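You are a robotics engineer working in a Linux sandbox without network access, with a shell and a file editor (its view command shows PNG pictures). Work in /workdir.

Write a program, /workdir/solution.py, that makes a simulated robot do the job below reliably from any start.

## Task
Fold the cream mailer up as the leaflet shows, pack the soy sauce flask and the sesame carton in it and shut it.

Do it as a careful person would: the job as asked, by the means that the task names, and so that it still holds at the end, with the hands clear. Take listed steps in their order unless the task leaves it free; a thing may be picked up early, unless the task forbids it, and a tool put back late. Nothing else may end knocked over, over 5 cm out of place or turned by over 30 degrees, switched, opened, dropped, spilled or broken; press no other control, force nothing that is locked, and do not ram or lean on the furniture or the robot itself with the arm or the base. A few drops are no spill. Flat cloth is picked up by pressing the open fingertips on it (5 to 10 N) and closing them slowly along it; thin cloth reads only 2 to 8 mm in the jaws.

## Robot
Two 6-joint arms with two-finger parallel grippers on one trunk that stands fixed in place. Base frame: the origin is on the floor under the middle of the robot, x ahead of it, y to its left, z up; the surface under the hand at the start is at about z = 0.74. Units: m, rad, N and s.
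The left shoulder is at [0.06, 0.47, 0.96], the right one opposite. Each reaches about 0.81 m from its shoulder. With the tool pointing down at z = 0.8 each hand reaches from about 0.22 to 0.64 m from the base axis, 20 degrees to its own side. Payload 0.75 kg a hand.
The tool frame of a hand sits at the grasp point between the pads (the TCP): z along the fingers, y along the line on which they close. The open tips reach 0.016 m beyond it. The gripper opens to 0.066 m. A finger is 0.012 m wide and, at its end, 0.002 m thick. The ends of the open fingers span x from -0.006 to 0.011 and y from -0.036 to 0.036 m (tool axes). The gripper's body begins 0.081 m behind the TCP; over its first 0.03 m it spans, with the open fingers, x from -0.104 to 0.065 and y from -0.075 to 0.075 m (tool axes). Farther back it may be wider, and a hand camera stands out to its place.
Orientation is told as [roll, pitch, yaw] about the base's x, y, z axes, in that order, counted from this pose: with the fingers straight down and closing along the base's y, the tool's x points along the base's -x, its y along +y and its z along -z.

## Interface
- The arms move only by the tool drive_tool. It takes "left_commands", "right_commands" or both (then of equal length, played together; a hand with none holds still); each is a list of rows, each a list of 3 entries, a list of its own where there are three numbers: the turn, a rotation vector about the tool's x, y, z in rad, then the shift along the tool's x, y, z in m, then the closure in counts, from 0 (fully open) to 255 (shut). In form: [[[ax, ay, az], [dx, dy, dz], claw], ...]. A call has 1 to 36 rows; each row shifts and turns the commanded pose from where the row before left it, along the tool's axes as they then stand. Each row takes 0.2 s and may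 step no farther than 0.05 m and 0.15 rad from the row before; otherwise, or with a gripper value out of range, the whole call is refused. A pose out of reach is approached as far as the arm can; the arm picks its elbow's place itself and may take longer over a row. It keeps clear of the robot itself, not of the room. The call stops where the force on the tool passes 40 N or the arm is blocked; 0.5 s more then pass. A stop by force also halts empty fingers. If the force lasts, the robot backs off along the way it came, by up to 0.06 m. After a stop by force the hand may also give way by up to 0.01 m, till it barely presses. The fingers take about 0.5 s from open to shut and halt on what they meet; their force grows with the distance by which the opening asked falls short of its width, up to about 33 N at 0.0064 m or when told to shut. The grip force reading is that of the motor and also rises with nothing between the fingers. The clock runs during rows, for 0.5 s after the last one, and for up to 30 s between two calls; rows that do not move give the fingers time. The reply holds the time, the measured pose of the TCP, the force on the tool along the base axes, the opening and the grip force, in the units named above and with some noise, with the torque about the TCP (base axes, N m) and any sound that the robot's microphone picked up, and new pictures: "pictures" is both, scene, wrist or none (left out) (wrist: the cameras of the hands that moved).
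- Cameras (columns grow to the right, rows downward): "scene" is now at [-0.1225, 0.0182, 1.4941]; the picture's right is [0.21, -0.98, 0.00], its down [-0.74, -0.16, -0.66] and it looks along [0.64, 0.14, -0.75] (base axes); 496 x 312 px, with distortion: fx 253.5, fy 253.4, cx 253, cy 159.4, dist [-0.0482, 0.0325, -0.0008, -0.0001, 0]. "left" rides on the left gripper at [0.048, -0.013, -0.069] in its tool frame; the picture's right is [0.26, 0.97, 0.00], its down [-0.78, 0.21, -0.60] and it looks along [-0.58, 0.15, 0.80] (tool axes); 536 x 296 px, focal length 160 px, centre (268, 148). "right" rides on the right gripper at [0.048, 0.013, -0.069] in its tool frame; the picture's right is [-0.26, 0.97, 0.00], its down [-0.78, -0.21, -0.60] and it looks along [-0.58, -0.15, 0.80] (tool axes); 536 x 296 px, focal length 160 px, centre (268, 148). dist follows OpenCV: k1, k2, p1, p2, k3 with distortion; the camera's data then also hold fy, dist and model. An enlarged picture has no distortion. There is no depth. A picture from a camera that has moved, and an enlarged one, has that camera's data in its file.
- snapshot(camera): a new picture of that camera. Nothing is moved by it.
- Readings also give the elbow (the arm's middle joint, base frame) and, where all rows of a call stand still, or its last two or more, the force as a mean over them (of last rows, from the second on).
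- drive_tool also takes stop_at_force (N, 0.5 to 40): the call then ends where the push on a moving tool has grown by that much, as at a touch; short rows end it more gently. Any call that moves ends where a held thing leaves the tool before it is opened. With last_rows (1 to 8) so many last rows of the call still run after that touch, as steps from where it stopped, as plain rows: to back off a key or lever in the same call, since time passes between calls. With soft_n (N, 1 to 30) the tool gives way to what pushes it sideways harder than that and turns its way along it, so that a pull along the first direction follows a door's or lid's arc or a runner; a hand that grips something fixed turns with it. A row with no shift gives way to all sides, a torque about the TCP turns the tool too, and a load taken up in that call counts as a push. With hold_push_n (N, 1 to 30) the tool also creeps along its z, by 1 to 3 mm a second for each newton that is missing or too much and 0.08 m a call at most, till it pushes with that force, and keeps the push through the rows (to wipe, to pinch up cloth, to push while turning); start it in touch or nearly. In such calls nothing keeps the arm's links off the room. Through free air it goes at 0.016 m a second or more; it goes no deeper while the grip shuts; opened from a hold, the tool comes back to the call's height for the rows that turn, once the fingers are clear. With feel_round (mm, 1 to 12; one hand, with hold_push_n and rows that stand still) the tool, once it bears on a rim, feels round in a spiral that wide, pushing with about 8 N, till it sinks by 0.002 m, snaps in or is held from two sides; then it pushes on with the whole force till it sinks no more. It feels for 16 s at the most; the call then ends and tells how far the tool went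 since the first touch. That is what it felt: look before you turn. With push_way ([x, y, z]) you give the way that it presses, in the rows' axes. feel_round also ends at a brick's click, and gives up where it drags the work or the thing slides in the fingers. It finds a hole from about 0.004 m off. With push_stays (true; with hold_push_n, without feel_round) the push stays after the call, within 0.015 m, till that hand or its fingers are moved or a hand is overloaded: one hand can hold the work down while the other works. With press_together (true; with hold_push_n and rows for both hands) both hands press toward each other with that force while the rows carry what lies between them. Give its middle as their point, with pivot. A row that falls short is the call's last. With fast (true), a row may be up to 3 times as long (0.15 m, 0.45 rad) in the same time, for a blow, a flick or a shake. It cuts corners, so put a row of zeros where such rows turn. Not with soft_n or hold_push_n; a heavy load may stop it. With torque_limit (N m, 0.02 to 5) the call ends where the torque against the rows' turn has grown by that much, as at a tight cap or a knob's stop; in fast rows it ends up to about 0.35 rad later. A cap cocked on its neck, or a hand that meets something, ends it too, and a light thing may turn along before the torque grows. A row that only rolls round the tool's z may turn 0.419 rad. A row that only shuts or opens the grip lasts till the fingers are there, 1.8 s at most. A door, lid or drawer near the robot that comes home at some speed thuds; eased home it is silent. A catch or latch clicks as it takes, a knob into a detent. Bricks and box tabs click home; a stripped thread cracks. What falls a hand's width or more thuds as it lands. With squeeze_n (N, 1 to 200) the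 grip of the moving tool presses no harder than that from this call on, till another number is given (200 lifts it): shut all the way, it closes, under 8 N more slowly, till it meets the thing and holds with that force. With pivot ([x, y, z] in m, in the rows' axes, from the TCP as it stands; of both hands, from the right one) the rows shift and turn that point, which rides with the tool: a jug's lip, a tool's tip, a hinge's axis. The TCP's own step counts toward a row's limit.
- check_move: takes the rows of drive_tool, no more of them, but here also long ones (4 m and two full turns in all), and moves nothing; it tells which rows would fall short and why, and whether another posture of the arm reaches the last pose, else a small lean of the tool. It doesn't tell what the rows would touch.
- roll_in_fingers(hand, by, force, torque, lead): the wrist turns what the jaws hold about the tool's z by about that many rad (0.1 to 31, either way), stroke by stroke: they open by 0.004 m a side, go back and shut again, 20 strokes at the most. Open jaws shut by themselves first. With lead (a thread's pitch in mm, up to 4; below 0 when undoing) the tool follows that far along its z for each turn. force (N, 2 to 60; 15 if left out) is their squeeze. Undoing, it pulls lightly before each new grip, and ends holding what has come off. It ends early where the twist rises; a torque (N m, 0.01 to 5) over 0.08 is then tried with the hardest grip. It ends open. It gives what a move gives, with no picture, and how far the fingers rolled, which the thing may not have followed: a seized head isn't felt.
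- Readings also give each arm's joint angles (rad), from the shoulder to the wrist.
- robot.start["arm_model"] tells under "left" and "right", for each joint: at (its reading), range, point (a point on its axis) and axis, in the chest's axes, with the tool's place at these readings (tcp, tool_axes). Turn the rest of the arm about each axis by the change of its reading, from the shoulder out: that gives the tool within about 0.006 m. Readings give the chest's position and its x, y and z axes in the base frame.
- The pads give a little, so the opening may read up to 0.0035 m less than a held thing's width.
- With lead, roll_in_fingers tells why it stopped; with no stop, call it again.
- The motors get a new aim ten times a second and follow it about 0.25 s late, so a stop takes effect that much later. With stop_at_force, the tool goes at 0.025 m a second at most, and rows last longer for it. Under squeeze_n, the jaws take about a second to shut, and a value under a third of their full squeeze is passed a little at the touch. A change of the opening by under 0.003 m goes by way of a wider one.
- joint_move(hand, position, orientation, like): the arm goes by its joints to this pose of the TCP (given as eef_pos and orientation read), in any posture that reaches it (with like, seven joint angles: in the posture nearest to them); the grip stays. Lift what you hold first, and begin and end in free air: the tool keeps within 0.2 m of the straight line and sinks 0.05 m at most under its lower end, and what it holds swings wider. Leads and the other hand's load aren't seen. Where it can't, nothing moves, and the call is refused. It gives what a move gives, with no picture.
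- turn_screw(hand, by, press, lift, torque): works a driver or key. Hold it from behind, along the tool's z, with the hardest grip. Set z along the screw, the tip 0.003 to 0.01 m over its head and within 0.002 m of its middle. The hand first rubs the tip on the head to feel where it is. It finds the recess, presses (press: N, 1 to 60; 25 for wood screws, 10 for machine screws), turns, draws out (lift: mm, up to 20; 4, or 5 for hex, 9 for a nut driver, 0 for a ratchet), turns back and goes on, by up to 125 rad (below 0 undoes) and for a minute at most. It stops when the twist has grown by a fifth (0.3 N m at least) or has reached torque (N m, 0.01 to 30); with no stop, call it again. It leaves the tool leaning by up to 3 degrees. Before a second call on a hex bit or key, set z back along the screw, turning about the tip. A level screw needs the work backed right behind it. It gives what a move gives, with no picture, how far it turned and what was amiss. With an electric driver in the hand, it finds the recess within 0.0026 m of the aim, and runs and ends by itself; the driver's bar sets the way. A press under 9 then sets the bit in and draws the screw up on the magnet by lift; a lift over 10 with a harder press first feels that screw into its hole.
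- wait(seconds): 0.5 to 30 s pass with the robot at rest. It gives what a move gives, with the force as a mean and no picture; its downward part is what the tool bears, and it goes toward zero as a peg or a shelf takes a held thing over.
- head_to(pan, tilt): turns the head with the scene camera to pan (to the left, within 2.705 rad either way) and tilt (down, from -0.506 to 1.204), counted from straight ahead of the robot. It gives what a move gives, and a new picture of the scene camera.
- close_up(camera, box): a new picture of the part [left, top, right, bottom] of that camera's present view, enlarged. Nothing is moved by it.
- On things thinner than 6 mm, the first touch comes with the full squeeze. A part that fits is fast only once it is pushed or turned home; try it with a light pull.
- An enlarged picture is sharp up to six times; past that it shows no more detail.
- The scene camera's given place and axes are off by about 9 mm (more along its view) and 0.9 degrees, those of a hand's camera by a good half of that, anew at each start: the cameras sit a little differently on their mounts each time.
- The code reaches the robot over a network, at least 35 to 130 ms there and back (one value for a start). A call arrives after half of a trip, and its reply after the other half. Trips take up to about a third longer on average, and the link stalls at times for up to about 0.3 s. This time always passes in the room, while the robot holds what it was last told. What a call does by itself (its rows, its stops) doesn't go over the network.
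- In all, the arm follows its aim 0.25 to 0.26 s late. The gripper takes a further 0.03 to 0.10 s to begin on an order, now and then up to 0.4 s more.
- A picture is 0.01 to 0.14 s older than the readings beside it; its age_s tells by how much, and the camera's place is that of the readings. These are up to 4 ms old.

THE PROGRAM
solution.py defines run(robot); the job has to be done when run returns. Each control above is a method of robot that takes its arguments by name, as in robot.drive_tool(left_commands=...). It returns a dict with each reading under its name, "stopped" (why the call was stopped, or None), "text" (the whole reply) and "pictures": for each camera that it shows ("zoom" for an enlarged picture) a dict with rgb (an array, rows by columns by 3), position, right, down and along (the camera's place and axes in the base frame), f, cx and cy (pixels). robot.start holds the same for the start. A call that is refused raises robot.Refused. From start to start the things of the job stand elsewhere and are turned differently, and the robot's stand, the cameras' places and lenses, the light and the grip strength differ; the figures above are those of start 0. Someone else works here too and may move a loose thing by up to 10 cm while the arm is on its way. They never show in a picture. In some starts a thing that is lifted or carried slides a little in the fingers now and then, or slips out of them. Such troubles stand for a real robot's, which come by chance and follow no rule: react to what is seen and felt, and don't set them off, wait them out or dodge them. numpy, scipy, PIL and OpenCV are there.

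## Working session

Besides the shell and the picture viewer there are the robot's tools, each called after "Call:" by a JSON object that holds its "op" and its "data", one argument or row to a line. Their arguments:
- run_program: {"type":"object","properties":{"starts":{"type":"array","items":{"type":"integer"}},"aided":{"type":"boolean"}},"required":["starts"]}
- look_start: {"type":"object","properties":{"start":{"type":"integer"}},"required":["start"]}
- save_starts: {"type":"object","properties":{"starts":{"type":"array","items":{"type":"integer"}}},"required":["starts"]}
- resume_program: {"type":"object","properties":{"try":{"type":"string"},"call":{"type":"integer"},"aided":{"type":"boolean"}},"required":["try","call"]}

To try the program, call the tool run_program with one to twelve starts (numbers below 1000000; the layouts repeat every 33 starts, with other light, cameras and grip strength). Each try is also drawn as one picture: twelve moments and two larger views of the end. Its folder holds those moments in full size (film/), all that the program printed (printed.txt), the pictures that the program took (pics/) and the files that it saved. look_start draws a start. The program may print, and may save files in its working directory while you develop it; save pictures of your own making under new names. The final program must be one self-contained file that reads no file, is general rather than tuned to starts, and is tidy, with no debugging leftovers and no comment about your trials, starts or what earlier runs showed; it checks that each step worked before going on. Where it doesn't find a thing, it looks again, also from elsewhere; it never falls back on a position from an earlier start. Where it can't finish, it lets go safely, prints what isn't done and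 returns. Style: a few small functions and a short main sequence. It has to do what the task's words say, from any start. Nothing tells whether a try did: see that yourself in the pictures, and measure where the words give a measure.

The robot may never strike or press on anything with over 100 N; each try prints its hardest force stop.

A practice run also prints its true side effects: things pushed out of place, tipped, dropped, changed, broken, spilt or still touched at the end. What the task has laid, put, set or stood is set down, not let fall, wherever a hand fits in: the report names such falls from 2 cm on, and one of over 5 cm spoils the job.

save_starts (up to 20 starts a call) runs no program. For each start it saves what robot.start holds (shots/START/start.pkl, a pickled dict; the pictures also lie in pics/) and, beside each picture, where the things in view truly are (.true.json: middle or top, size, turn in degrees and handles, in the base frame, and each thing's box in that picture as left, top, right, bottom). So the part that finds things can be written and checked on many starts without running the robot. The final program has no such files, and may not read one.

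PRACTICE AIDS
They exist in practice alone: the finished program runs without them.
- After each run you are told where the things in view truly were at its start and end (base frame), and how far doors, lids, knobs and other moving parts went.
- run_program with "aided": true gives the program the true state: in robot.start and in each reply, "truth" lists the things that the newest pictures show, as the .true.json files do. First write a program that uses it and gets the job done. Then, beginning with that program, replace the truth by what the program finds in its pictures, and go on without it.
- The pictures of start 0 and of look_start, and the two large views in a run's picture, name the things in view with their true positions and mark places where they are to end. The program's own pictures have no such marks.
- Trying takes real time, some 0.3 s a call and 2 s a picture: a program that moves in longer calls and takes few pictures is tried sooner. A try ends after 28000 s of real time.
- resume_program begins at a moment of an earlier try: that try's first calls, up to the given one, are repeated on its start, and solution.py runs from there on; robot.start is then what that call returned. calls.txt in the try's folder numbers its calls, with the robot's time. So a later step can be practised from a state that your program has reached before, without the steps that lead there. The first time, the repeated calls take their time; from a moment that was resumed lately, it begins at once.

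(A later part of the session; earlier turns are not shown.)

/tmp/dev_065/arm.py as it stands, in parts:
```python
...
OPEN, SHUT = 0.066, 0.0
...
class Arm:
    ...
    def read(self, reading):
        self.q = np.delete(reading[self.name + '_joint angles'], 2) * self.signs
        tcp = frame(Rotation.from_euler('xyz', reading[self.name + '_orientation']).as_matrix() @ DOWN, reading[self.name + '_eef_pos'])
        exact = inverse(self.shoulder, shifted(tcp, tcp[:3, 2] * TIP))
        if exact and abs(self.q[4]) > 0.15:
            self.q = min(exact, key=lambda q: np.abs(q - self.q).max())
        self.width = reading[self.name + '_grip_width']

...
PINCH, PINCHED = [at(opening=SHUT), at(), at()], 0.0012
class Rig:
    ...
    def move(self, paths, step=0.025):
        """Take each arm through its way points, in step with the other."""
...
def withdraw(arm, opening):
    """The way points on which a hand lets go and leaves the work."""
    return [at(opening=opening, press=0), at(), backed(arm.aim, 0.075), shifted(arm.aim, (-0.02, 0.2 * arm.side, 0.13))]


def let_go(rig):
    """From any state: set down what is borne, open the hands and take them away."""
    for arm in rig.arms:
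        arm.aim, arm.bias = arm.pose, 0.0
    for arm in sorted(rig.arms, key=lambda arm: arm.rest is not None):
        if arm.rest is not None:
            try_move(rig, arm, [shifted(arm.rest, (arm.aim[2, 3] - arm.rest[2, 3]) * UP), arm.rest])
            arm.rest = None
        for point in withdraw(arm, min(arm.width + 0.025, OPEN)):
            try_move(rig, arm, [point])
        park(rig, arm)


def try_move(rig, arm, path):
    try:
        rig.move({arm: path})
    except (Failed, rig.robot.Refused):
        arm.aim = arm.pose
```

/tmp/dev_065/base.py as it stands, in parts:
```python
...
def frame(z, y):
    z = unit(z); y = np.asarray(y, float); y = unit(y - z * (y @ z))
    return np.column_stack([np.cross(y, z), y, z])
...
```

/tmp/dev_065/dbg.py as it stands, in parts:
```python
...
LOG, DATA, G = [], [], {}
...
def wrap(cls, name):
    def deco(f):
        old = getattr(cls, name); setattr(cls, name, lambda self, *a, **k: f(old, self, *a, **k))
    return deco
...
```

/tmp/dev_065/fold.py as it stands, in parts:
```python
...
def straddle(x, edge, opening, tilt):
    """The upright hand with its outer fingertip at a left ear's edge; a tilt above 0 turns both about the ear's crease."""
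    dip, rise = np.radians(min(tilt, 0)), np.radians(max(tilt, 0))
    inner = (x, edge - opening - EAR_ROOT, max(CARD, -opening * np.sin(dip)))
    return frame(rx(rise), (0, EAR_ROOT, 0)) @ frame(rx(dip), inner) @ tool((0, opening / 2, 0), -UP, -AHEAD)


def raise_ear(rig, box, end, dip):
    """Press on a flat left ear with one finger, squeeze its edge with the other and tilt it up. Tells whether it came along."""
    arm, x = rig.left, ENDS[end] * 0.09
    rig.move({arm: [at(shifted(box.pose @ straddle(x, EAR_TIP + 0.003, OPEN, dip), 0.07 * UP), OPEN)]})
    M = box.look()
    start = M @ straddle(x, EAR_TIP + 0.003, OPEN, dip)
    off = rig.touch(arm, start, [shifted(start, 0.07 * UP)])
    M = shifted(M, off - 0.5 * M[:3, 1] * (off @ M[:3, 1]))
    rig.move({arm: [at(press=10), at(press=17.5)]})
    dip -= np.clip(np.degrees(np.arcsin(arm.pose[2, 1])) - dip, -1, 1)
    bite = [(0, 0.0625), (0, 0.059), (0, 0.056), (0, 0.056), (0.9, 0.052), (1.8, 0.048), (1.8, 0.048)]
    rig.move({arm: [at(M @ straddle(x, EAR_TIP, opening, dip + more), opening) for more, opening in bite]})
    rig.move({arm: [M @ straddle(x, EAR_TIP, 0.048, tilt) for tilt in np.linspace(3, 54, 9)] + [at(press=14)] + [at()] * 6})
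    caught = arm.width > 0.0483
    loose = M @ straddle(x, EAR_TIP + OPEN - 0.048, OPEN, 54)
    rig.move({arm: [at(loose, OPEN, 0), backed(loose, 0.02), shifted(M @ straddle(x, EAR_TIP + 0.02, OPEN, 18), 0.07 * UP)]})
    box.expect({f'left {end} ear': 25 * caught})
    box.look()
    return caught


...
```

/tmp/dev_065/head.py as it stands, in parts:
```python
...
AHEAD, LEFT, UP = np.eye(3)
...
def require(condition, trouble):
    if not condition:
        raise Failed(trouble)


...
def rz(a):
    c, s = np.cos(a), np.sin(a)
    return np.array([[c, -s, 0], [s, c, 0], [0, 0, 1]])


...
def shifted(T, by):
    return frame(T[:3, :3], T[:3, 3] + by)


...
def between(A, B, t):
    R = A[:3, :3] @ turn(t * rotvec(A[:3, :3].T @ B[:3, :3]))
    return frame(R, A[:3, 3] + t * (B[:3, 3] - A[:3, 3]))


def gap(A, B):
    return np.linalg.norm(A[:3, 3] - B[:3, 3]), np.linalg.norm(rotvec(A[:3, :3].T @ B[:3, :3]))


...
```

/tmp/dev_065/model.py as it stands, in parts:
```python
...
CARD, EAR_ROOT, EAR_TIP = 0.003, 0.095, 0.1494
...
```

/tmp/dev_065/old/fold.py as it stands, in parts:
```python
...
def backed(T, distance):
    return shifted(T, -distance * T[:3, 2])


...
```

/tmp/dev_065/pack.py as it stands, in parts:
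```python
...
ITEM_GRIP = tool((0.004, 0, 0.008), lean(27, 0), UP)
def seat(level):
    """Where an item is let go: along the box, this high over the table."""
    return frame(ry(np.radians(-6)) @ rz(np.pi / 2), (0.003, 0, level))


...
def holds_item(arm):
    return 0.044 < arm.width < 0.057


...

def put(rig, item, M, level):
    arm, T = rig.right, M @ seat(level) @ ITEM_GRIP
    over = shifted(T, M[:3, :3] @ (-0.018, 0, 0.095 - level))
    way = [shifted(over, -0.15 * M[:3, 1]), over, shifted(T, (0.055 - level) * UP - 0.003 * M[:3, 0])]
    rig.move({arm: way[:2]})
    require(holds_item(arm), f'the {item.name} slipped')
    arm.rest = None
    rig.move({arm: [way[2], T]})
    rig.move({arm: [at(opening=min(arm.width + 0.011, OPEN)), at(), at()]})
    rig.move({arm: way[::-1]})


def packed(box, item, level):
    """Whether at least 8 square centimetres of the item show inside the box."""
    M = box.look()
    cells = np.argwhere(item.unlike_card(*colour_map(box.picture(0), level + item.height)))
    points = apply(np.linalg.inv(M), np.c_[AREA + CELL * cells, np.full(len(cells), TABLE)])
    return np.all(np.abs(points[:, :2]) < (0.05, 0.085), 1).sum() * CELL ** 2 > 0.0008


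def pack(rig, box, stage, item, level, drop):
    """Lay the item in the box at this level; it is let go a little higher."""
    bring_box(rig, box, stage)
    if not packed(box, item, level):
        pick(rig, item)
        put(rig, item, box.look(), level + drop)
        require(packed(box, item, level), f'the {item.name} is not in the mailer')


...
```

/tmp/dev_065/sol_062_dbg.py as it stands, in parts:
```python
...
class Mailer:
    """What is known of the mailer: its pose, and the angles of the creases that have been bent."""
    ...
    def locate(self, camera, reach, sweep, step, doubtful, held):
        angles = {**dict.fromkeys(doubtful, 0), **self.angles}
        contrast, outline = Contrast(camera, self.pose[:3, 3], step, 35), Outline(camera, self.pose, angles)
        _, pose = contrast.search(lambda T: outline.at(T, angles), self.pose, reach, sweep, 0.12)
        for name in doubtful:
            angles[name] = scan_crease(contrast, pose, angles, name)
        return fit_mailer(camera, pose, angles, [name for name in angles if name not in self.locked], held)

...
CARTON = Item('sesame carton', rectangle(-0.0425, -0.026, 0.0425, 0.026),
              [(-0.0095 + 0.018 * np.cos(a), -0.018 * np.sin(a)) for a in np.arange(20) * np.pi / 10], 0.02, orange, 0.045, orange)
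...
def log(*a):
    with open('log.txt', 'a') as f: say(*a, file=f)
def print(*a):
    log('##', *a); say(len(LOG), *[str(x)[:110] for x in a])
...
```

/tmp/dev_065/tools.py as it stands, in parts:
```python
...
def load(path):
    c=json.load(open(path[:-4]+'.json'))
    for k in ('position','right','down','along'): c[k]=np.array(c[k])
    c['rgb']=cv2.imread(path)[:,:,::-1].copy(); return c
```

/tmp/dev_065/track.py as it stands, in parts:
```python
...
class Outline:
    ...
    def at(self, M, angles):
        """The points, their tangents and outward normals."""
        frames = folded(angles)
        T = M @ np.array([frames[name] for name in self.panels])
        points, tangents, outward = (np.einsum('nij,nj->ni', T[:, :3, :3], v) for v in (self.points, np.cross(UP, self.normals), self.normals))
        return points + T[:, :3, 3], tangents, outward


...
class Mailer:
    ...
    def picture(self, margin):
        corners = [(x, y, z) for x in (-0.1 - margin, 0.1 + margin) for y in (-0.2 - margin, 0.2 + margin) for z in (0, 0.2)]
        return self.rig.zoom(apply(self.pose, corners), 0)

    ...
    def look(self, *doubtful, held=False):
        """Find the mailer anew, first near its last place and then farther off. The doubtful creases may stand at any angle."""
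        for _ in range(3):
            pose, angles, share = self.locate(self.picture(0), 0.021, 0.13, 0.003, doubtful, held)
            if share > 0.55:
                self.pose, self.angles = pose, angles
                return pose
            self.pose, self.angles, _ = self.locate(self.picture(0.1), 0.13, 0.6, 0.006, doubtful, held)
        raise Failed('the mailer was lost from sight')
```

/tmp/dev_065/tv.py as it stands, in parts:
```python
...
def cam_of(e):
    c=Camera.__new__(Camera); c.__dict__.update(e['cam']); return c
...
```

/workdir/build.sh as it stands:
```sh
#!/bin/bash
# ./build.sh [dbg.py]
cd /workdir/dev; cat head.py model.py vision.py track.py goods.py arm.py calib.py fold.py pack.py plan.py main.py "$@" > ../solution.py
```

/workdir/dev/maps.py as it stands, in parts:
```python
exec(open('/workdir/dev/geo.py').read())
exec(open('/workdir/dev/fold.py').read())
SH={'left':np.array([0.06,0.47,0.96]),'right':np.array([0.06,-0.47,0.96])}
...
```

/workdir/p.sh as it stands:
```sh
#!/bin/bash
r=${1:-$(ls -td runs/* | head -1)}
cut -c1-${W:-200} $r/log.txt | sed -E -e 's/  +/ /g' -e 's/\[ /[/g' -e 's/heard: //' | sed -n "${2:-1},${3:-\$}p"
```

View /tmp/a.png

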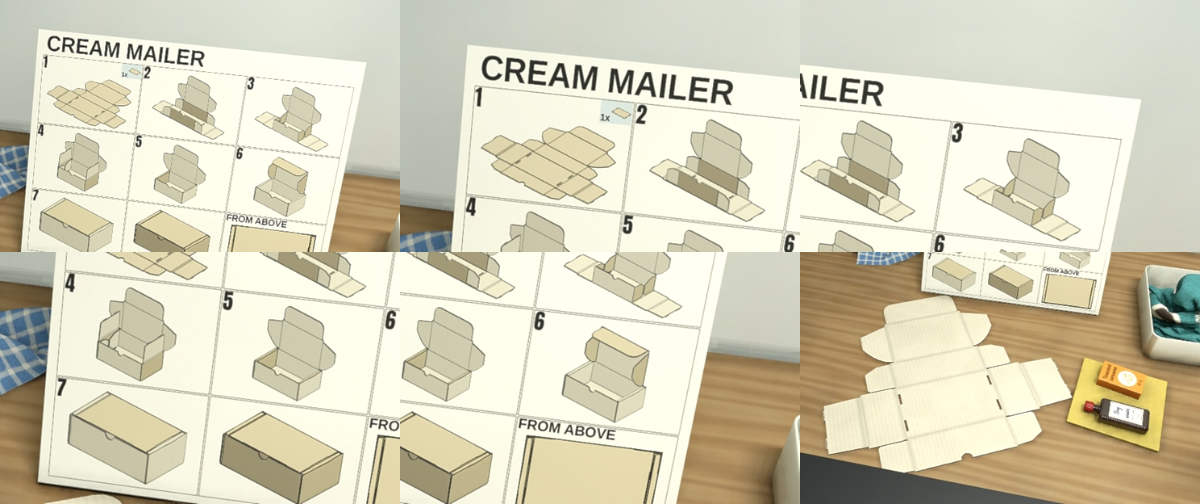

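```bash
cd /workdir
cat > /tmp/m.py <<'E'
exec(open('/workdir/dev/tv.py').read())
for r in sorted(glob.glob('runs/0[56]*_*/log.pkl')):
    try: L=pickle.load(open(r,'rb'))
    except Exception: continue
    last={}; out=[]
    for i,e in enumerate(L):
        for t in e.get('truth') or []:
            if t['name'] in('soy sauce flask','sesame carton','yellow board'):
                c=np.array(t['centre'])
                if t['name'] in last and np.linalg.norm(c-last[t['name']])>0.012 and not e['label'].startswith(('LOOK pack:','put')): out.append((t['name'][-6:],i,e['label'],round(np.linalg.norm(c-last[t['name']]),3)))
                last[t['name']]=c
    if out and r>'runs/058': print(r,out[:4])
E
OMP_NUM_THREADS=1 python3 /tmp/m.py | cut -c1-220
cat > /tmp/n.py <<'E'
exec(open('/workdir/dev/tv.py').read())
rng=np.random.default_rng(1); res=[]
for r in ('065_start1006','063_start34'):
    L=pickle.load(open('runs/'+r+'/log.pkl','rb'))
    for e in [e for e in L if e['label'].startswith('LOOK')][3::2]:
        b=Mailer(None,e['M']); a=rng.uniform(0,6.3); d=rng.uniform(0.03,0.06)
        b.pose=shifted(e['M'],d*np.array([np.cos(a),np.sin(a),0]))@frame(rz(rng.uniform(-.2,.2))); b.angles=dict(e['angles']); b.locked={k for k in b.angles if k.split()[-1] in('top','inner','wing')}
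        P,_,s=b.locate(cam_of(e),0.021,0.13,0.003,(),False)
        if gap(P,e['M'])[0]>0.005: res.append(round(s,2))
print(sorted(res))
E
OMP_NUM_THREADS=1 python3 /tmp/n.py; cat runs/06[235]_*/log.txt | grep LOOK | sed -E 's/.*LOOK ([a-z_]+):.*fit ([0-9.]+).*/\2 \1/' | sort -n | head -12 | tr '\n' ';'
```

```text
runs/060_start18/log.pkl [(' flask', 14, 'LOOK raise_wall:968', np.float64(0.015)), ('carton', 14, 'LOOK raise_wall:968', np.float64(0.023))]
runs/060_start9/log.pkl [(' flask', 85, 'FAILED fold_wing:1302', np.float64(0.012)), ('carton', 85, 'FAILED fold_wing:1302', np.float64(0.013))]
[np.float64(0.08), np.float64(0.08), np.float64(0.08), np.float64(0.09), np.float64(0.09), np.float64(0.12), np.float64(0.12), np.float64(0.12), np.float64(0.13), np.float64(0.13), np.float64(0.14), np.float64(0.16), np.float64(0.17), np.float64(0.2), np.float64(0.21), np.float64(0.23), np.float64(0.23), np.float64(0.25), np.float64(0.27), np.float64(0.29), np.float64(0.31), np.float64(0.31), np.float64(0.31), np.float64(0.41), np.float64(0.43), np.float64(0.44), np.float64(0.47), np.float64(0.58)]
0.58 shut_lid;0.64 fold_right_ears;0.64 shut_lid;0.65 shut_lid;0.66 fold_right_ears;0.66 fold_right_ears;0.66 shut_lid;0.66 shut_lid;0.67 fold_right_ears;0.67 fold_right_ears;0.67 fold_right_ears;0.67 fold_right_ears;
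```

```bash
cd /workdir && python3 - <<'E'
s=open('dev/track.py').read()
s=s.replace('''        """Find the mailer anew, first near its last place and then farther off. The doubtful creases may stand at any angle."""
        for _ in range(3):
            pose, angles, share = self.locate(self.picture(0), 0.021, 0.13, 0.003, doubtful, held)
            if share > 0.55:''','''        """Find the mailer anew, near its last place or else farther off. The doubtful creases may stand at any angle."""
        for enough in (0.6, 0.52, 0.44):
            pose, angles, share = self.locate(self.picture(0), 0.021, 0.13, 0.003, doubtful, held)
            if share > enough:''')
open('dev/track.py','w').write(s)
s=open('dev/fold.py').read()
s=s.replace("at(press=17.5)","at(press=18)")
s=s.replace("rig.move({arm: [at(loose, OPEN, 0), backed(loose, 0.02), shifted(M @ straddle(x, EAR_TIP + 0.02, OPEN, 18), 0.07 * UP)]})",
"rig.move({arm: [at(loose, press=0), at(opening=OPEN), backed(loose, 0.02), shifted(M @ straddle(x, EAR_TIP + 0.02, OPEN, 18), 0.07 * UP)]})")
open('dev/fold.py','w').write(s)
s=open('dev/pack.py').read()
old=s[s.index("def put("):s.index("def packed(")]
new='''def way_in(M, level):
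    """The way points from beside the box, over its wall and down to where an item is let go."""
    T = M @ seat(level) @ ITEM_GRIP
    over = shifted(T, M[:3, :3] @ (-0.018, 0, 0.095 - level))
    return [shifted(over, -0.15 * M[:3, 1]), over, shifted(T, (0.055 - level) * UP - 0.003 * M[:3, 0]), T]


def put(rig, box, item, level):
    arm = rig.right
    rig.move({arm: way_in(box.look(), level)[:2]})
    way = way_in(box.look(), level)
    require(holds_item(arm), f'the {item.name} slipped')
    rig.move({arm: way[1:]})
    arm.rest = None
    rig.move({arm: [at(opening=min(arm.width + 0.011, OPEN)), at(), at()]})
    rig.move({arm: way[-2::-1]})


'''
s=s.replace(old,new).replace("put(rig, item, box.look(), level + drop)","put(rig, box, item, level + drop)")
open('dev/pack.py','w').write(s)
E
cat > /tmp/o.py <<'E'
exec(open('/workdir/dev/tv.py').read())
res=[]
for r in sorted(glob.glob('runs/06[35]_*')):
    L=pickle.load(open(r+'/log.pkl','rb')); P=[e for e in L if e['label'].startswith('put')]
    for e in P[::4]:
        b=Mailer(None,e['M']); b.angles=dict(e['angles']); b.locked={k for k in b.angles if k.split()[-1] in('top','inner','wing','outer','ear')}
        T,_,s=b.locate(cam_of(e),0.021,0.13,0.003,(),False); res.append('%.2f/%.1f'%(s,1000*gap(T,e['M'])[0]))
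print(*res)
E
OMP_NUM_THREADS=1 python3 /tmp/o.py
```

```text
0.87/0.6 0.87/0.3 0.90/0.2 0.90/0.2 0.93/0.8 0.94/0.1 0.95/0.4 0.92/0.5 0.95/0.2 0.93/0.1 0.79/0.2 0.79/0.2 0.88/0.2 0.85/0.5 0.85/0.2 0.94/0.4 0.80/0.4 0.83/1.0 0.89/0.3 0.86/0.3 0.88/0.2 0.81/0.1 0.93/0.2 0.90/0.4 0.92/0.3 0.92/0.3 0.87/0.3 0.89/0.6 0.88/0.9 0.94/0.4
```

```bash
cd /workdir && python3 - <<'E'
s=open('dev/arm.py').read()
old=s[s.index("        if arm.rest is not None:\n"):s.index("        for point in withdraw(")]
new='''        if arm.rest is not None and arm.width > PINCHED:
            high = max(arm.aim[2, 3], arm.rest[2, 3] + 0.09)
            try_move(rig, arm, [shifted(T, (high - T[2, 3]) * UP) for T in (arm.aim, arm.rest)] + [arm.rest])
        arm.rest = None
'''
open('dev/arm.py','w').write(s.replace(old,new))
E
cat > dev/e3.py <<'E'

def once(key):
    if key in G: return False
    G[key] = 1; log('@@ inject', key); return True
def mode(): return G.setdefault('mode', int(abs(G['rig'].robot.start['left_eef_pos'][0]) * 1e4) % 3)
def away(T, d=0.07):
    a = np.random.default_rng(int(G['t'] * 10)).uniform(0, 6.28)
    return shifted(T, d * np.array([np.cos(a), np.sin(a), 0])) @ frame(rz(0.2))
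@wrap(Item, 'find')
def _(old, self, rig):
    T = old(self, rig)
    return away(T, 0.05) if self is CARTON and once('moved carton') else T
_put = put
def put(rig, box, item, level):
    if once('drop ' + item.name):
        arm = rig.right
        rig.move({arm: [between(arm.aim, way_in(box.pose, level)[0], 0.3 * (1 + mode()))]})
        rig.move({arm: [at(opening=OPEN), at(), at(opening=SHUT), at()]})
    _put(rig, box, item, level)
_take_lid = take_lid
def take_lid(rig, arm, M, wall):
    _take_lid(rig, arm, away(M) if once('lid ' + arm.name) else M, wall)
_take_wall = take_wall
def take_wall(rig, box):
    if once('wall'): box.pose = away(box.pose)
    return _take_wall(rig, box)
_hold_panel = hold_panel
def hold_panel(rig, box):
    if once('hold'): box.pose = away(box.pose)
    return _hold_panel(rig, box)
E
./build.sh dbg.py e3.py
```

```text
(no output)
```

Call:
{"op": "run_program", "data": {
  "starts": [204,238,4],
  "aided": true
}}

```text
start 204: the program ran to its end; ended at 779 s after 447 calls; force stops 0; side effects: none; picture: runs/066_start204/film.png
truly, at the start (base frame, m): cream mailer middle [0.353, 0.266, 0.741], turned -65.0 degrees; soy sauce flask middle [0.357, -0.132, 0.759], turned -113.0 degrees; cream mailer inside top [0.357, 0.268, 0.743], turned -65.0 degrees; sesame carton middle [0.323, -0.212, 0.758], turned -120.0 degrees; yellow board middle [0.338, -0.17, 0.744], turned -116.0 degrees; cream mailer right inner wall middle [0.44, 0.08, 0.741], turned to 0.0 degrees (shut 90.0, open 0.0); cream mailer right front ear middle [0.322, 0.117, 0.741], turned to -0.0 degrees (shut 90.0, open 0.0); cream mailer right wall top middle [0.425, 0.113, 0.741], turned to 0.0 degrees (shut 90.0, open 0.0); cream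 mailer right outer wall middle [0.409, 0.146, 0.741], turned to -0.0 degrees (shut 90.0, open 0.0); cream mailer front wall middle [0.27, 0.227, 0.741], turned to 0.0 degrees (shut 90.0, open 0.0); cream mailer back wall middle [0.437, 0.305, 0.741], turned to -0.0 degrees (shut 90.0, open 0.0); cream mailer left outer wall middle [0.297, 0.385, 0.741], turned to -0.0 degrees (shut 90.0, open 0.0); cream mailer right back ear middle [0.487, 0.195, 0.741], turned to 0.0 degrees (shut 90.0, open 0.0); cream mailer left front ear middle [0.219, 0.337, 0.741], turned to -0.0 degrees (shut 90.0, open 0.0); cream mailer left back ear middle [0.384, 0.414, 0.741], turned to 0.0 degrees (shut 90.0, open 0.0); cream mailer left wall top middle [0.282, 0.419, 0.741], turned to 0.0 degrees (shut 90.0, open 0.0)
truly, at the end (base frame, m): cream mailer middle [0.315, 0.102, 0.741], turned -79.0 degrees; soy sauce flask middle [0.316, 0.104, 0.754], turned 10.0 degrees; sesame carton middle [0.32, 0.1, 0.775], turned -169.0 degrees; cream mailer left wall top middle [0.296, 0.195, 0.809], turned to 79.4 degrees (shut 90.0, open 0.0); cream mailer left outer wall middle [0.296, 0.198, 0.775], turned to 89.7 degrees (shut 90.0, open 0.0); cream mailer left inner wall middle [0.297, 0.192, 0.777], turned to 99.9 degrees (shut 90.0, open 0.0); cream mailer left front ear middle [0.261, 0.188, 0.776], turned to 89.5 degrees (shut 90.0, open 0.0); cream mailer left lid wing middle [0.3, 0.183, 0.782], turned to 101.3 degrees (shut 90.0, open 0.0); cream mailer lid middle [0.315, 0.102, 0.806], turned to 91.2 degrees (shut 90.0, open 0.0); yellow board middle [0.337, -0.172, 0.744], turned -115.0 degrees; cream mailer back wall middle [0.372, 0.113, 0.775], turned to 91.1 degrees (shut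 90.0, open 0.0); cream mailer tuck flap middle [0.259, 0.091, 0.774], turned to 88.3 degrees (shut 90.0, open 0.0); cream mailer front wall middle [0.254, 0.09, 0.775], turned to 84.7 degrees (shut 90.0, open 0.0)
truly, parts that move: cream mailer right inner wall turns from 90 (shut) to 0 (open) degrees: 0 at the start, -0.1 to 109.5 on the way, 88.3 at the end; cream mailer right front ear turns from 90 (shut) to 0 (open) degrees: -0 at the start, -22.5 to 143.6 on the way, 89.5 at the end; cream mailer right wall top turns from 90 (shut) to 0 (open) degrees: 0 at the start, -0.5 to 94.7 on the way, 91.1 at the end; cream mailer right outer wall turns from 90 (shut) to 0 (open) degrees: -0 at the start, -0.2 to 90.4 on the way, 89.6 at the end; cream mailer front wall turns from 90 (shut) to 0 (open) degrees: 0 at the start, -0.1 to 146.1 on the way, 84.7 at the end; cream mailer back wall turns from 90 (shut) to 0 (open) degrees: -0 at the start, -0 to 147.1 on the way, 91.1 at the end; cream mailer left outer wall turns from 90 (shut) to 0 (open) degrees: -0 at the start, -0 to 90.3 on the way, 89.7 at the end; cream mailer right back ear turns from 90 (shut) to 0 (open) degrees: 0 at the start, -26.2 to 149.2 on the way, 89.5 at the end
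21 fold_left_ears: the left back ear is not folded in
30 raise_left_side: the lid is not in the jaws
48 roll_right_side: the left wall is not in the jaws
73 pack: the soy sauce flask slipped
90 pack: the sesame carton is not where it was
100 pack: the sesame carton slipped
116 fold_wings_and_flap: a move was stopped: left hand out of reach, approached as far as the arm can: row 20 (row

start 238: the program ran to its end; ended at 887 s after 508 calls; force stops 0; side effects: none; picture: runs/066_start238/film.png
truly, at the start (base frame, m): cream mailer middle [0.321, 0.211, 0.741], turned -107.0 degrees; soy sauce flask middle [0.392, -0.279, 0.759], turned -145.0 degrees; cream mailer inside top [0.325, 0.21, 0.743], turned -107.0 degrees; sesame carton middle [0.32, -0.327, 0.758], turned -152.0 degrees; cream mailer right outer wall middle [0.281, 0.085, 0.741], turned to -0.0 degrees (shut 90.0, open 0.0); cream mailer back wall middle [0.409, 0.184, 0.741], turned to -0.0 degrees (shut 90.0, open 0.0); cream mailer right back ear middle [0.372, 0.068, 0.741], turned to 0.0 degrees (shut 90.0, open 0.0); cream mailer front wall middle [0.233, 0.239, 0.741], turned to 0.0 degrees (shut 90.0, open 0.0); cream mailer right wall top middle [0.27, 0.05, 0.741], turned to 0.0 degrees (shut 90.0, open 0.0); cream mailer right front ear middle [0.198, 0.123, 0.741], turned to -0.0 degrees (shut 90.0, open 0.0); cream mailer right inner wall middle [0.26, 0.016, 0.741], turned to 0.0 degrees (shut 90.0, open 0.0); cream mailer lid middle [0.496, 0.157, 0.741], turned to -0.0 degrees (shut 90.0, open 0.0); cream mailer left outer wall middle [0.36, 0.337, 0.741], turned to -0.0 degrees (shut 90.0, open 0.0); cream mailer right lid wing middle [0.463, 0.05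, 0.741], turned to 0.0 degrees (shut 90.0, open 0.0); cream mailer left back ear middle [0.444, 0.3, 0.741], turned to 0.0 degrees (shut 90.0, open 0.0); cream mailer left front ear middle [0.27, 0.354, 0.741], turned to -0.0 degrees (shut 90.0, open 0.0)
truly, at the end (base frame, m): cream mailer middle [0.346, 0.106, 0.741], turned -99.0 degrees; soy sauce flask middle [0.349, 0.115, 0.754], turned 172.0 degrees; cream mailer inside top [0.35, 0.105, 0.743], turned -99.0 degrees; sesame carton middle [0.352, 0.114, 0.775], turned 174.0 degrees; yellow board middle [0.355, -0.3, 0.744], turned -148.0 degrees; cream mailer left lid wing middle [0.404, 0.183, 0.868], turned to 94.1 degrees (shut 90.0, open 0.0); cream mailer left wall top middle [0.361, 0.2, 0.809], turned to 83.2 degrees (shut 90.0, open 0.0); cream mailer left front ear middle [0.326, 0.206, 0.776], turned to 89.5 degrees (shut 90.0, open 0.0); cream mailer left outer wall middle [0.362, 0.203, 0.775], turned to 89.6 degrees (shut 90.0, open 0.0); cream mailer left inner wall middle [0.36, 0.196, 0.776], turned to 96.1 degrees (shut 90.0, open 0.0); cream mailer left back ear middle [0.396, 0.194, 0.776], turned to 89.5 degrees (shut 90.0, open 0.0); cream mailer tuck flap middle [0.394, 0.098, 0.938], turned to 63.4 degrees (shut 90.0, open 0.0); cream mailer lid middle [0.415, 0.095, 0.865], turned to 0.2 degrees (shut 90.0, open 0.0); cream mailer front wall middle [0.285, 0.116, 0.775], turned to 85.1 degrees (shut 90.0, open 0.0); teal t-shirt middle [0.637, -0.335, 0.781]; cream mailer back wall middle [0.407, 0.096, 0.775], turned to 84.9 degrees (shut 90.0, open 0.0)
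truly, parts that move: cream mailer right outer wall turns from 90 (shut) to 0 (open) degrees: -0 at the start, -0 to 90.4 on the way, 89.6 at the end; cream mailer back wall turns from 90 (shut) to 0 (open) degrees: -0 at the start, -0 to 147.2 on the way, 84.9 at the end; cream mailer right back ear turns from 90 (shut) to 0 (open) degrees: 0 at the start, -26.5 to 144.9 on the way, 89.5 at the end; cream mailer front wall turns from 90 (shut) to 0 (open) degrees: 0 at the start, -0.7 to 146.9 on the way, 85.1 at the end; cream mailer right wall top turns from 90 (shut) to 0 (open) degrees: 0 at the start, -0.5 to 98.9 on the way, 92.9 at the end; cream mailer right front ear turns from 90 (shut) to 0 (open) degrees: -0 at the start, -24.9 to 145.8 on the way, 89.5 at the end; cream mailer right inner wall turns from 90 (shut) to 0 (open) degrees: 0 at the start, 0 to 104.8 on the way, 86.5 at the end; cream mailer lid turns from 90 (shut) to 0 (open) degrees: -0 at the start, -11.3 to 10.1 on the way, 0.2 at the end
22 fold_left_ears: the left back ear is not folded in
32 raise_left_side: the right arm cannot reach [0.561 0.005 0.867]
46 roll_right_side: the left wall is not in the jaws
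71 pack: the soy sauce flask slipped
88 pack: the sesame carton is not where it was
98 pack: the sesame carton slipped
115 fold_wings_and_flap: the right wing is not folded
127 shut_lid: the left arm cannot reach [0.482 0.303 0.966]
132 shut_lid: the left arm cannot reach [0.479 0.297 0.966]
137 shut_lid: the left arm cannot reach [0.482 0.289 0.966]
142 shut_lid: the left arm cannot reach [0.478 0.282 0.966]
147 shut_lid: the left arm cannot reach [0.474 0.274 0.966]
148 Not done: shutting the mailer (the left arm cannot reach [0.474 0.274 0.966]).

start 4: the program ran to its end; ended at 728 s after 427 calls; force stops 0; side effects: none; picture: runs/066_start4/film.png
truly, at the start (base frame, m): cream mailer middle [0.374, 0.215, 0.741], turned -72.0 degrees; soy sauce flask middle [0.468, -0.222, 0.759], turned -159.0 degrees; cream mailer inside top [0.378, 0.216, 0.743], turned -72.0 degrees; sesame carton middle [0.387, -0.251, 0.758], turned -166.0 degrees; cream mailer right inner wall middle [0.439, 0.021, 0.741], turned to 0.0 degrees (shut 90.0, open 0.0); yellow board middle [0.427, -0.233, 0.744], turned -162.0 degrees; cream mailer right front ear middle [0.326, 0.071, 0.741], turned to -0.0 degrees (shut 90.0, open 0.0); cream mailer right wall top middle [0.428, 0.055, 0.741], turned to 0.0 degrees (shut 90.0, open 0.0); cream mailer front wall middle [0.287, 0.186, 0.741], turned to 0.0 degrees (shut 90.0, open 0.0); cream mailer right outer wall middle [0.416, 0.09, 0.741], turned to -0.0 degrees (shut 90.0, open 0.0); cream mailer left outer wall middle [0.333, 0.34, 0.741], turned to -0.0 degrees (shut 90.0, open 0.0); cream mailer back wall middle [0.462, 0.244, 0.741], turned to -0.0 degrees (shut 90.0, open 0.0); cream mailer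 left front ear middle [0.249, 0.301, 0.741], turned to -0.0 degrees (shut 90.0, open 0.0); cream mailer left wall top middle [0.321, 0.375, 0.741], turned to 0.0 degrees (shut 90.0, open 0.0); cream mailer left back ear middle [0.422, 0.359, 0.741], turned to 0.0 degrees (shut 90.0, open 0.0); cream mailer right back ear middle [0.499, 0.129, 0.741], turned to 0.0 degrees (shut 90.0, open 0.0)
truly, at the end (base frame, m): cream mailer middle [0.319, 0.056, 0.741], turned -106.0 degrees; soy sauce flask middle [0.321, 0.064, 0.754], turned 164.0 degrees; cream mailer inside top [0.323, 0.055, 0.743], turned -106.0 degrees; sesame carton middle [0.32, 0.059, 0.775], turned 166.0 degrees; cream mailer left wall top middle [0.346, 0.148, 0.809], turned to 85.0 degrees (shut 90.0, open 0.0); cream mailer left lid wing middle [0.432, 0.134, 0.864], turned to -39.2 degrees (shut 90.0, open 0.0); yellow board middle [0.427, -0.233, 0.744], turned -162.0 degrees; cream mailer left outer wall middle [0.347, 0.151, 0.775], turned to 89.6 degrees (shut 90.0, open 0.0); cream mailer left inner wall middle [0.345, 0.144, 0.776], turned to 94.3 degrees (shut 90.0, open 0.0); cream mailer right lid wing middle [0.356, -0.071, 0.866], turned to -1.2 degrees (shut 90.0, open 0.0); cream mailer tuck flap middle [0.396, 0.034, 0.952], turned to -1.1 degrees (shut 90.0, open 0.0); cream mailer front wall middle [0.26, 0.074, 0.775], turned to 85.5 degrees (shut 90.0, open 0.0); cream mailer lid middle [0.387, 0.036, 0.865], turned to -1.6 degrees (shut 90.0, open 0.0)
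truly, parts that move: cream mailer right inner wall turns from 90 (shut) to 0 (open) degrees: 0 at the start, -0.3 to 108.9 on the way, 97.9 at the end; cream mailer right front ear turns from 90 (shut) to 0 (open) degrees: -0 at the start, -23.1 to 148.4 on the way, 89.5 at the end; cream mailer right wall top turns from 90 (shut) to 0 (open) degrees: 0 at the start, -0.5 to 98.4 on the way, 81.4 at the end; cream mailer front wall turns from 90 (shut) to 0 (open) degrees: 0 at the start, 0 to 146.3 on the way, 85.5 at the end; cream mailer right outer wall turns from 90 (shut) to 0 (open) degrees: -0 at the start, -0.2 to 90.2 on the way, 89.6 at the end; cream mailer left outer wall turns from 90 (shut) to 0 (open) degrees: -0 at the start, -0.3 to 90.3 on the way, 89.6 at the end; cream mailer back wall turns from 90 (shut) to 0 (open) degrees: -0 at the start, -0 to 146.1 on the way, 85.4 at the end; cream mailer left front ear turns from 90 (shut) to 0 (open) degrees: -0 at the start, -22.5 to 156.8 on the way, 89.5 at the end
18 fold_left_ears: the left back ear is not folded in
27 raise_left_side: the lid is not in the jaws
41 roll_right_side: the left wall is not in the jaws
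66 pack: the soy sauce flask slipped
83 pack: the sesame carton is not in the jaws
93 pack: the sesame carton slipped
110 fold_wings_and_flap: a move was stopped: left hand out of reach, approached as far as the arm can: row 20 (row
114 fold_wings_and_flap: the lid is not in the jaws
117 fold_wings_and_flap: the lid is not in the jaws
120 fold_wings_and_flap: the lid is not in the jaws
127 fold_wings_and_flap: the lid is not in the jaws
128 Not done: shutting the mailer (the lid is not in the jaws).
```

```bash
cd /workdir; W=150 ./p.sh runs/066_start238 | grep -A22 "inject lid left" | cut -c1-150; W=150 ./p.sh runs/066_start4 | grep -A26 "inject lid left" | cut -c1-150
```

```text
@@ inject lid left
112 relocate 644s d=39,-10,-7.7 t4 lw=18 li=7 | L118,96,132 w2.0 R-19,-147,103 w61.2 fit 0.53 
113 relocate 644s d=42,-12,-6.2 t4 | L118,96,132 w2.0 R-19,-147,103 w61.2 fit 0.73 
114 LOOK fold_wings_and_flap:1353 644s d=-1,1,-0.1 t4 | L64,116,132 w2.0 R-51,-138,103 w61.2 fit 0.70 li?4 
## fold_wings_and_flap: the right wing is not folded
115 before let_go 666s d=-19,18,-13.8 t4 lw=29 | L65,116,131 w1.9 R62,-47,139 w0.0 
116 relocate 682s d=-22,17,-14.2 t0 lw=16 li=1 | fit 0.47 
117 relocate 682s d=-22,17,-14.2 t0 | fit 0.64 
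118 LOOK bring_box:1225 682s d=1,-0,-0.2 t0 | fit 0.75 
119 LOOK fold_wings_and_flap:1351 682s d=1,-0,-0.2 t0 | fit 0.75 fl?-1 
120 LOOK fold_wings_and_flap:1353 697s d=1,1,0.4 t1 lw=8 | L72,65,132 w1.8 fit 0.82 
121 LOOK fold_wings_and_flap:1356 724s d=3,1,-0.2 t0 rw=172 lw=12 | L68,173,152 w40.6 R67,-52,125 w7.0 fit 0.74 fl?-7 b?88 li?-0 rw?102 
122 LOOK crease_flap:1342 739s d=2,0,-0.0 t0 li=6 fl=64 lw=-2 | L34,159,196 w34.8 R64,-52,125 w7.1 fit 0.80 fl?66 li?1 rw?102 
123 LOOK shut_lid:1380 762s d=1,-1,-0.5 t0 lw=95 rw=104 | L55,174,160 w50.8 R48,-180,158 w51.6 fit 0.87 li?-4 lw?102 
124 shut_lid:1382 768s d=1,-0,-0.5 t0 rt=91 ri=90 li=1 | L55,174,161 w50.8 R-34,-88,70 w30.2 
125 LOOK shut_lid:1383 768s d=2,-0,-0.5 t0 | L56,174,161 w50.8 R-34,-88,70 w30.2 fit 0.85 li?-6 b?89 rt?83 ri?97 lw?102 
126 FAILED shut_lid:1386 768s d=2,-0,-0.5 t0 | L56,174,161 w50.8 R-34,-88,70 w30.2 
## shut_lid: the left arm cannot reach [0.482 0.303 0.966]
127 before let_go 768s d=2,-0,-0.5 t0 | L56,174,161 w50.8 R-34,-88,70 w30.2 
128 LOOK shut_lid:1380 785s d=2,-0,-0.2 t0 | fit 0.85 li?-7 b?89 lw?102 
129 shut_lid:1382 793s d=1,-1,0.1 t0 | R-35,-89,70 w30.4 
130 LOOK shut_lid:1383 793s d=1,-0,-0.1 t0 | R-35,-88,70 w30.4 fit 0.86 li?-7 b?89 rt?83 ri?97 
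131 FAILED shut_lid:1386 793s d=1,-0,-0.1 t0 | R-35,-88,70 w30.4 
@@ inject lid left
109 FAILED take_lid:1054 604s d=1,-0,-0.2 t0 | L-22,221,180 w65.8 R-13,-146,102 w61.1 
## fold_wings_and_flap: a move was stopped: left hand out of reach, approached as far as the arm can: row 20 (row 20: the arm would meet the robot's b
110 before let_go 604s d=1,-0,-0.2 t0 | L-22,221,180 w65.8 R-13,-146,102 w61.1 
111 FAILED let_go:801 607s d=1,-0,-0.2 t0 | L-27,244,184 w65.8 R-13,-146,102 w61.1 
112 LOOK bring_box:1225 618s d=1,-0,-0.1 t0 | fit 0.82 
113 LOOK fold_wings_and_flap:1351 618s d=1,-0,-0.1 t0 | fit 0.81 fl?1 
## fold_wings_and_flap: the lid is not in the jaws
114 before let_go 628s d=3,-21,-10.5 t0 | L65,64,132 w0.2 
115 LOOK bring_box:1225 642s d=1,-0,-0.0 t0 | fit 0.88 
116 LOOK fold_wings_and_flap:1351 642s d=1,-0,-0.0 t0 | fit 0.88 fl?-1 
## fold_wings_and_flap: the lid is not in the jaws
117 before let_go 652s d=5,-17,-10.3 t0 | L64,65,133 w0.0 
118 LOOK bring_box:1225 666s d=1,-0,-0.2 t0 | fit 0.78 
119 LOOK fold_wings_and_flap:1351 666s d=1,-0,-0.2 t0 | fit 0.80 fl?-1 
## fold_wings_and_flap: the lid is not in the jaws
120 before let_go 676s d=4,-18,-10.8 t0 | L67,64,132 w0.0 
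121 LOOK bring_box:1225 691s d=0,-0,0.0 t0 | fit 0.75 
122 take_wall:1180 697s d=1,-2,-0.1 t0 | L-15,93,27 w8.3 
123 LOOK take_wall:1183 697s d=1,-0,-0.1 t0 | L-15,94,27 w8.3 fit 0.69 
 place [0.341 0.079] -6.0 ease 0.20 clear 0.021 from -0.31
124 bring_box:1228 701s d=-25,12,11.6 t0 | L-60,101,28 w8.3 
125 bring_box:1229 705s d=-26,12,11.5 t0 | 
126 LOOK fold_wings_and_flap:1351 705s d=1,-0,-0.4 t0 | fit 0.83 fl?-1 
## fold_wings_and_flap: the lid is not in the jaws
127 before let_go 714s d=3,-18,-10.2 t0 | L64,65,132 w0.1 
## Not done: shutting the mailer (the lid is not in the jaws).
```

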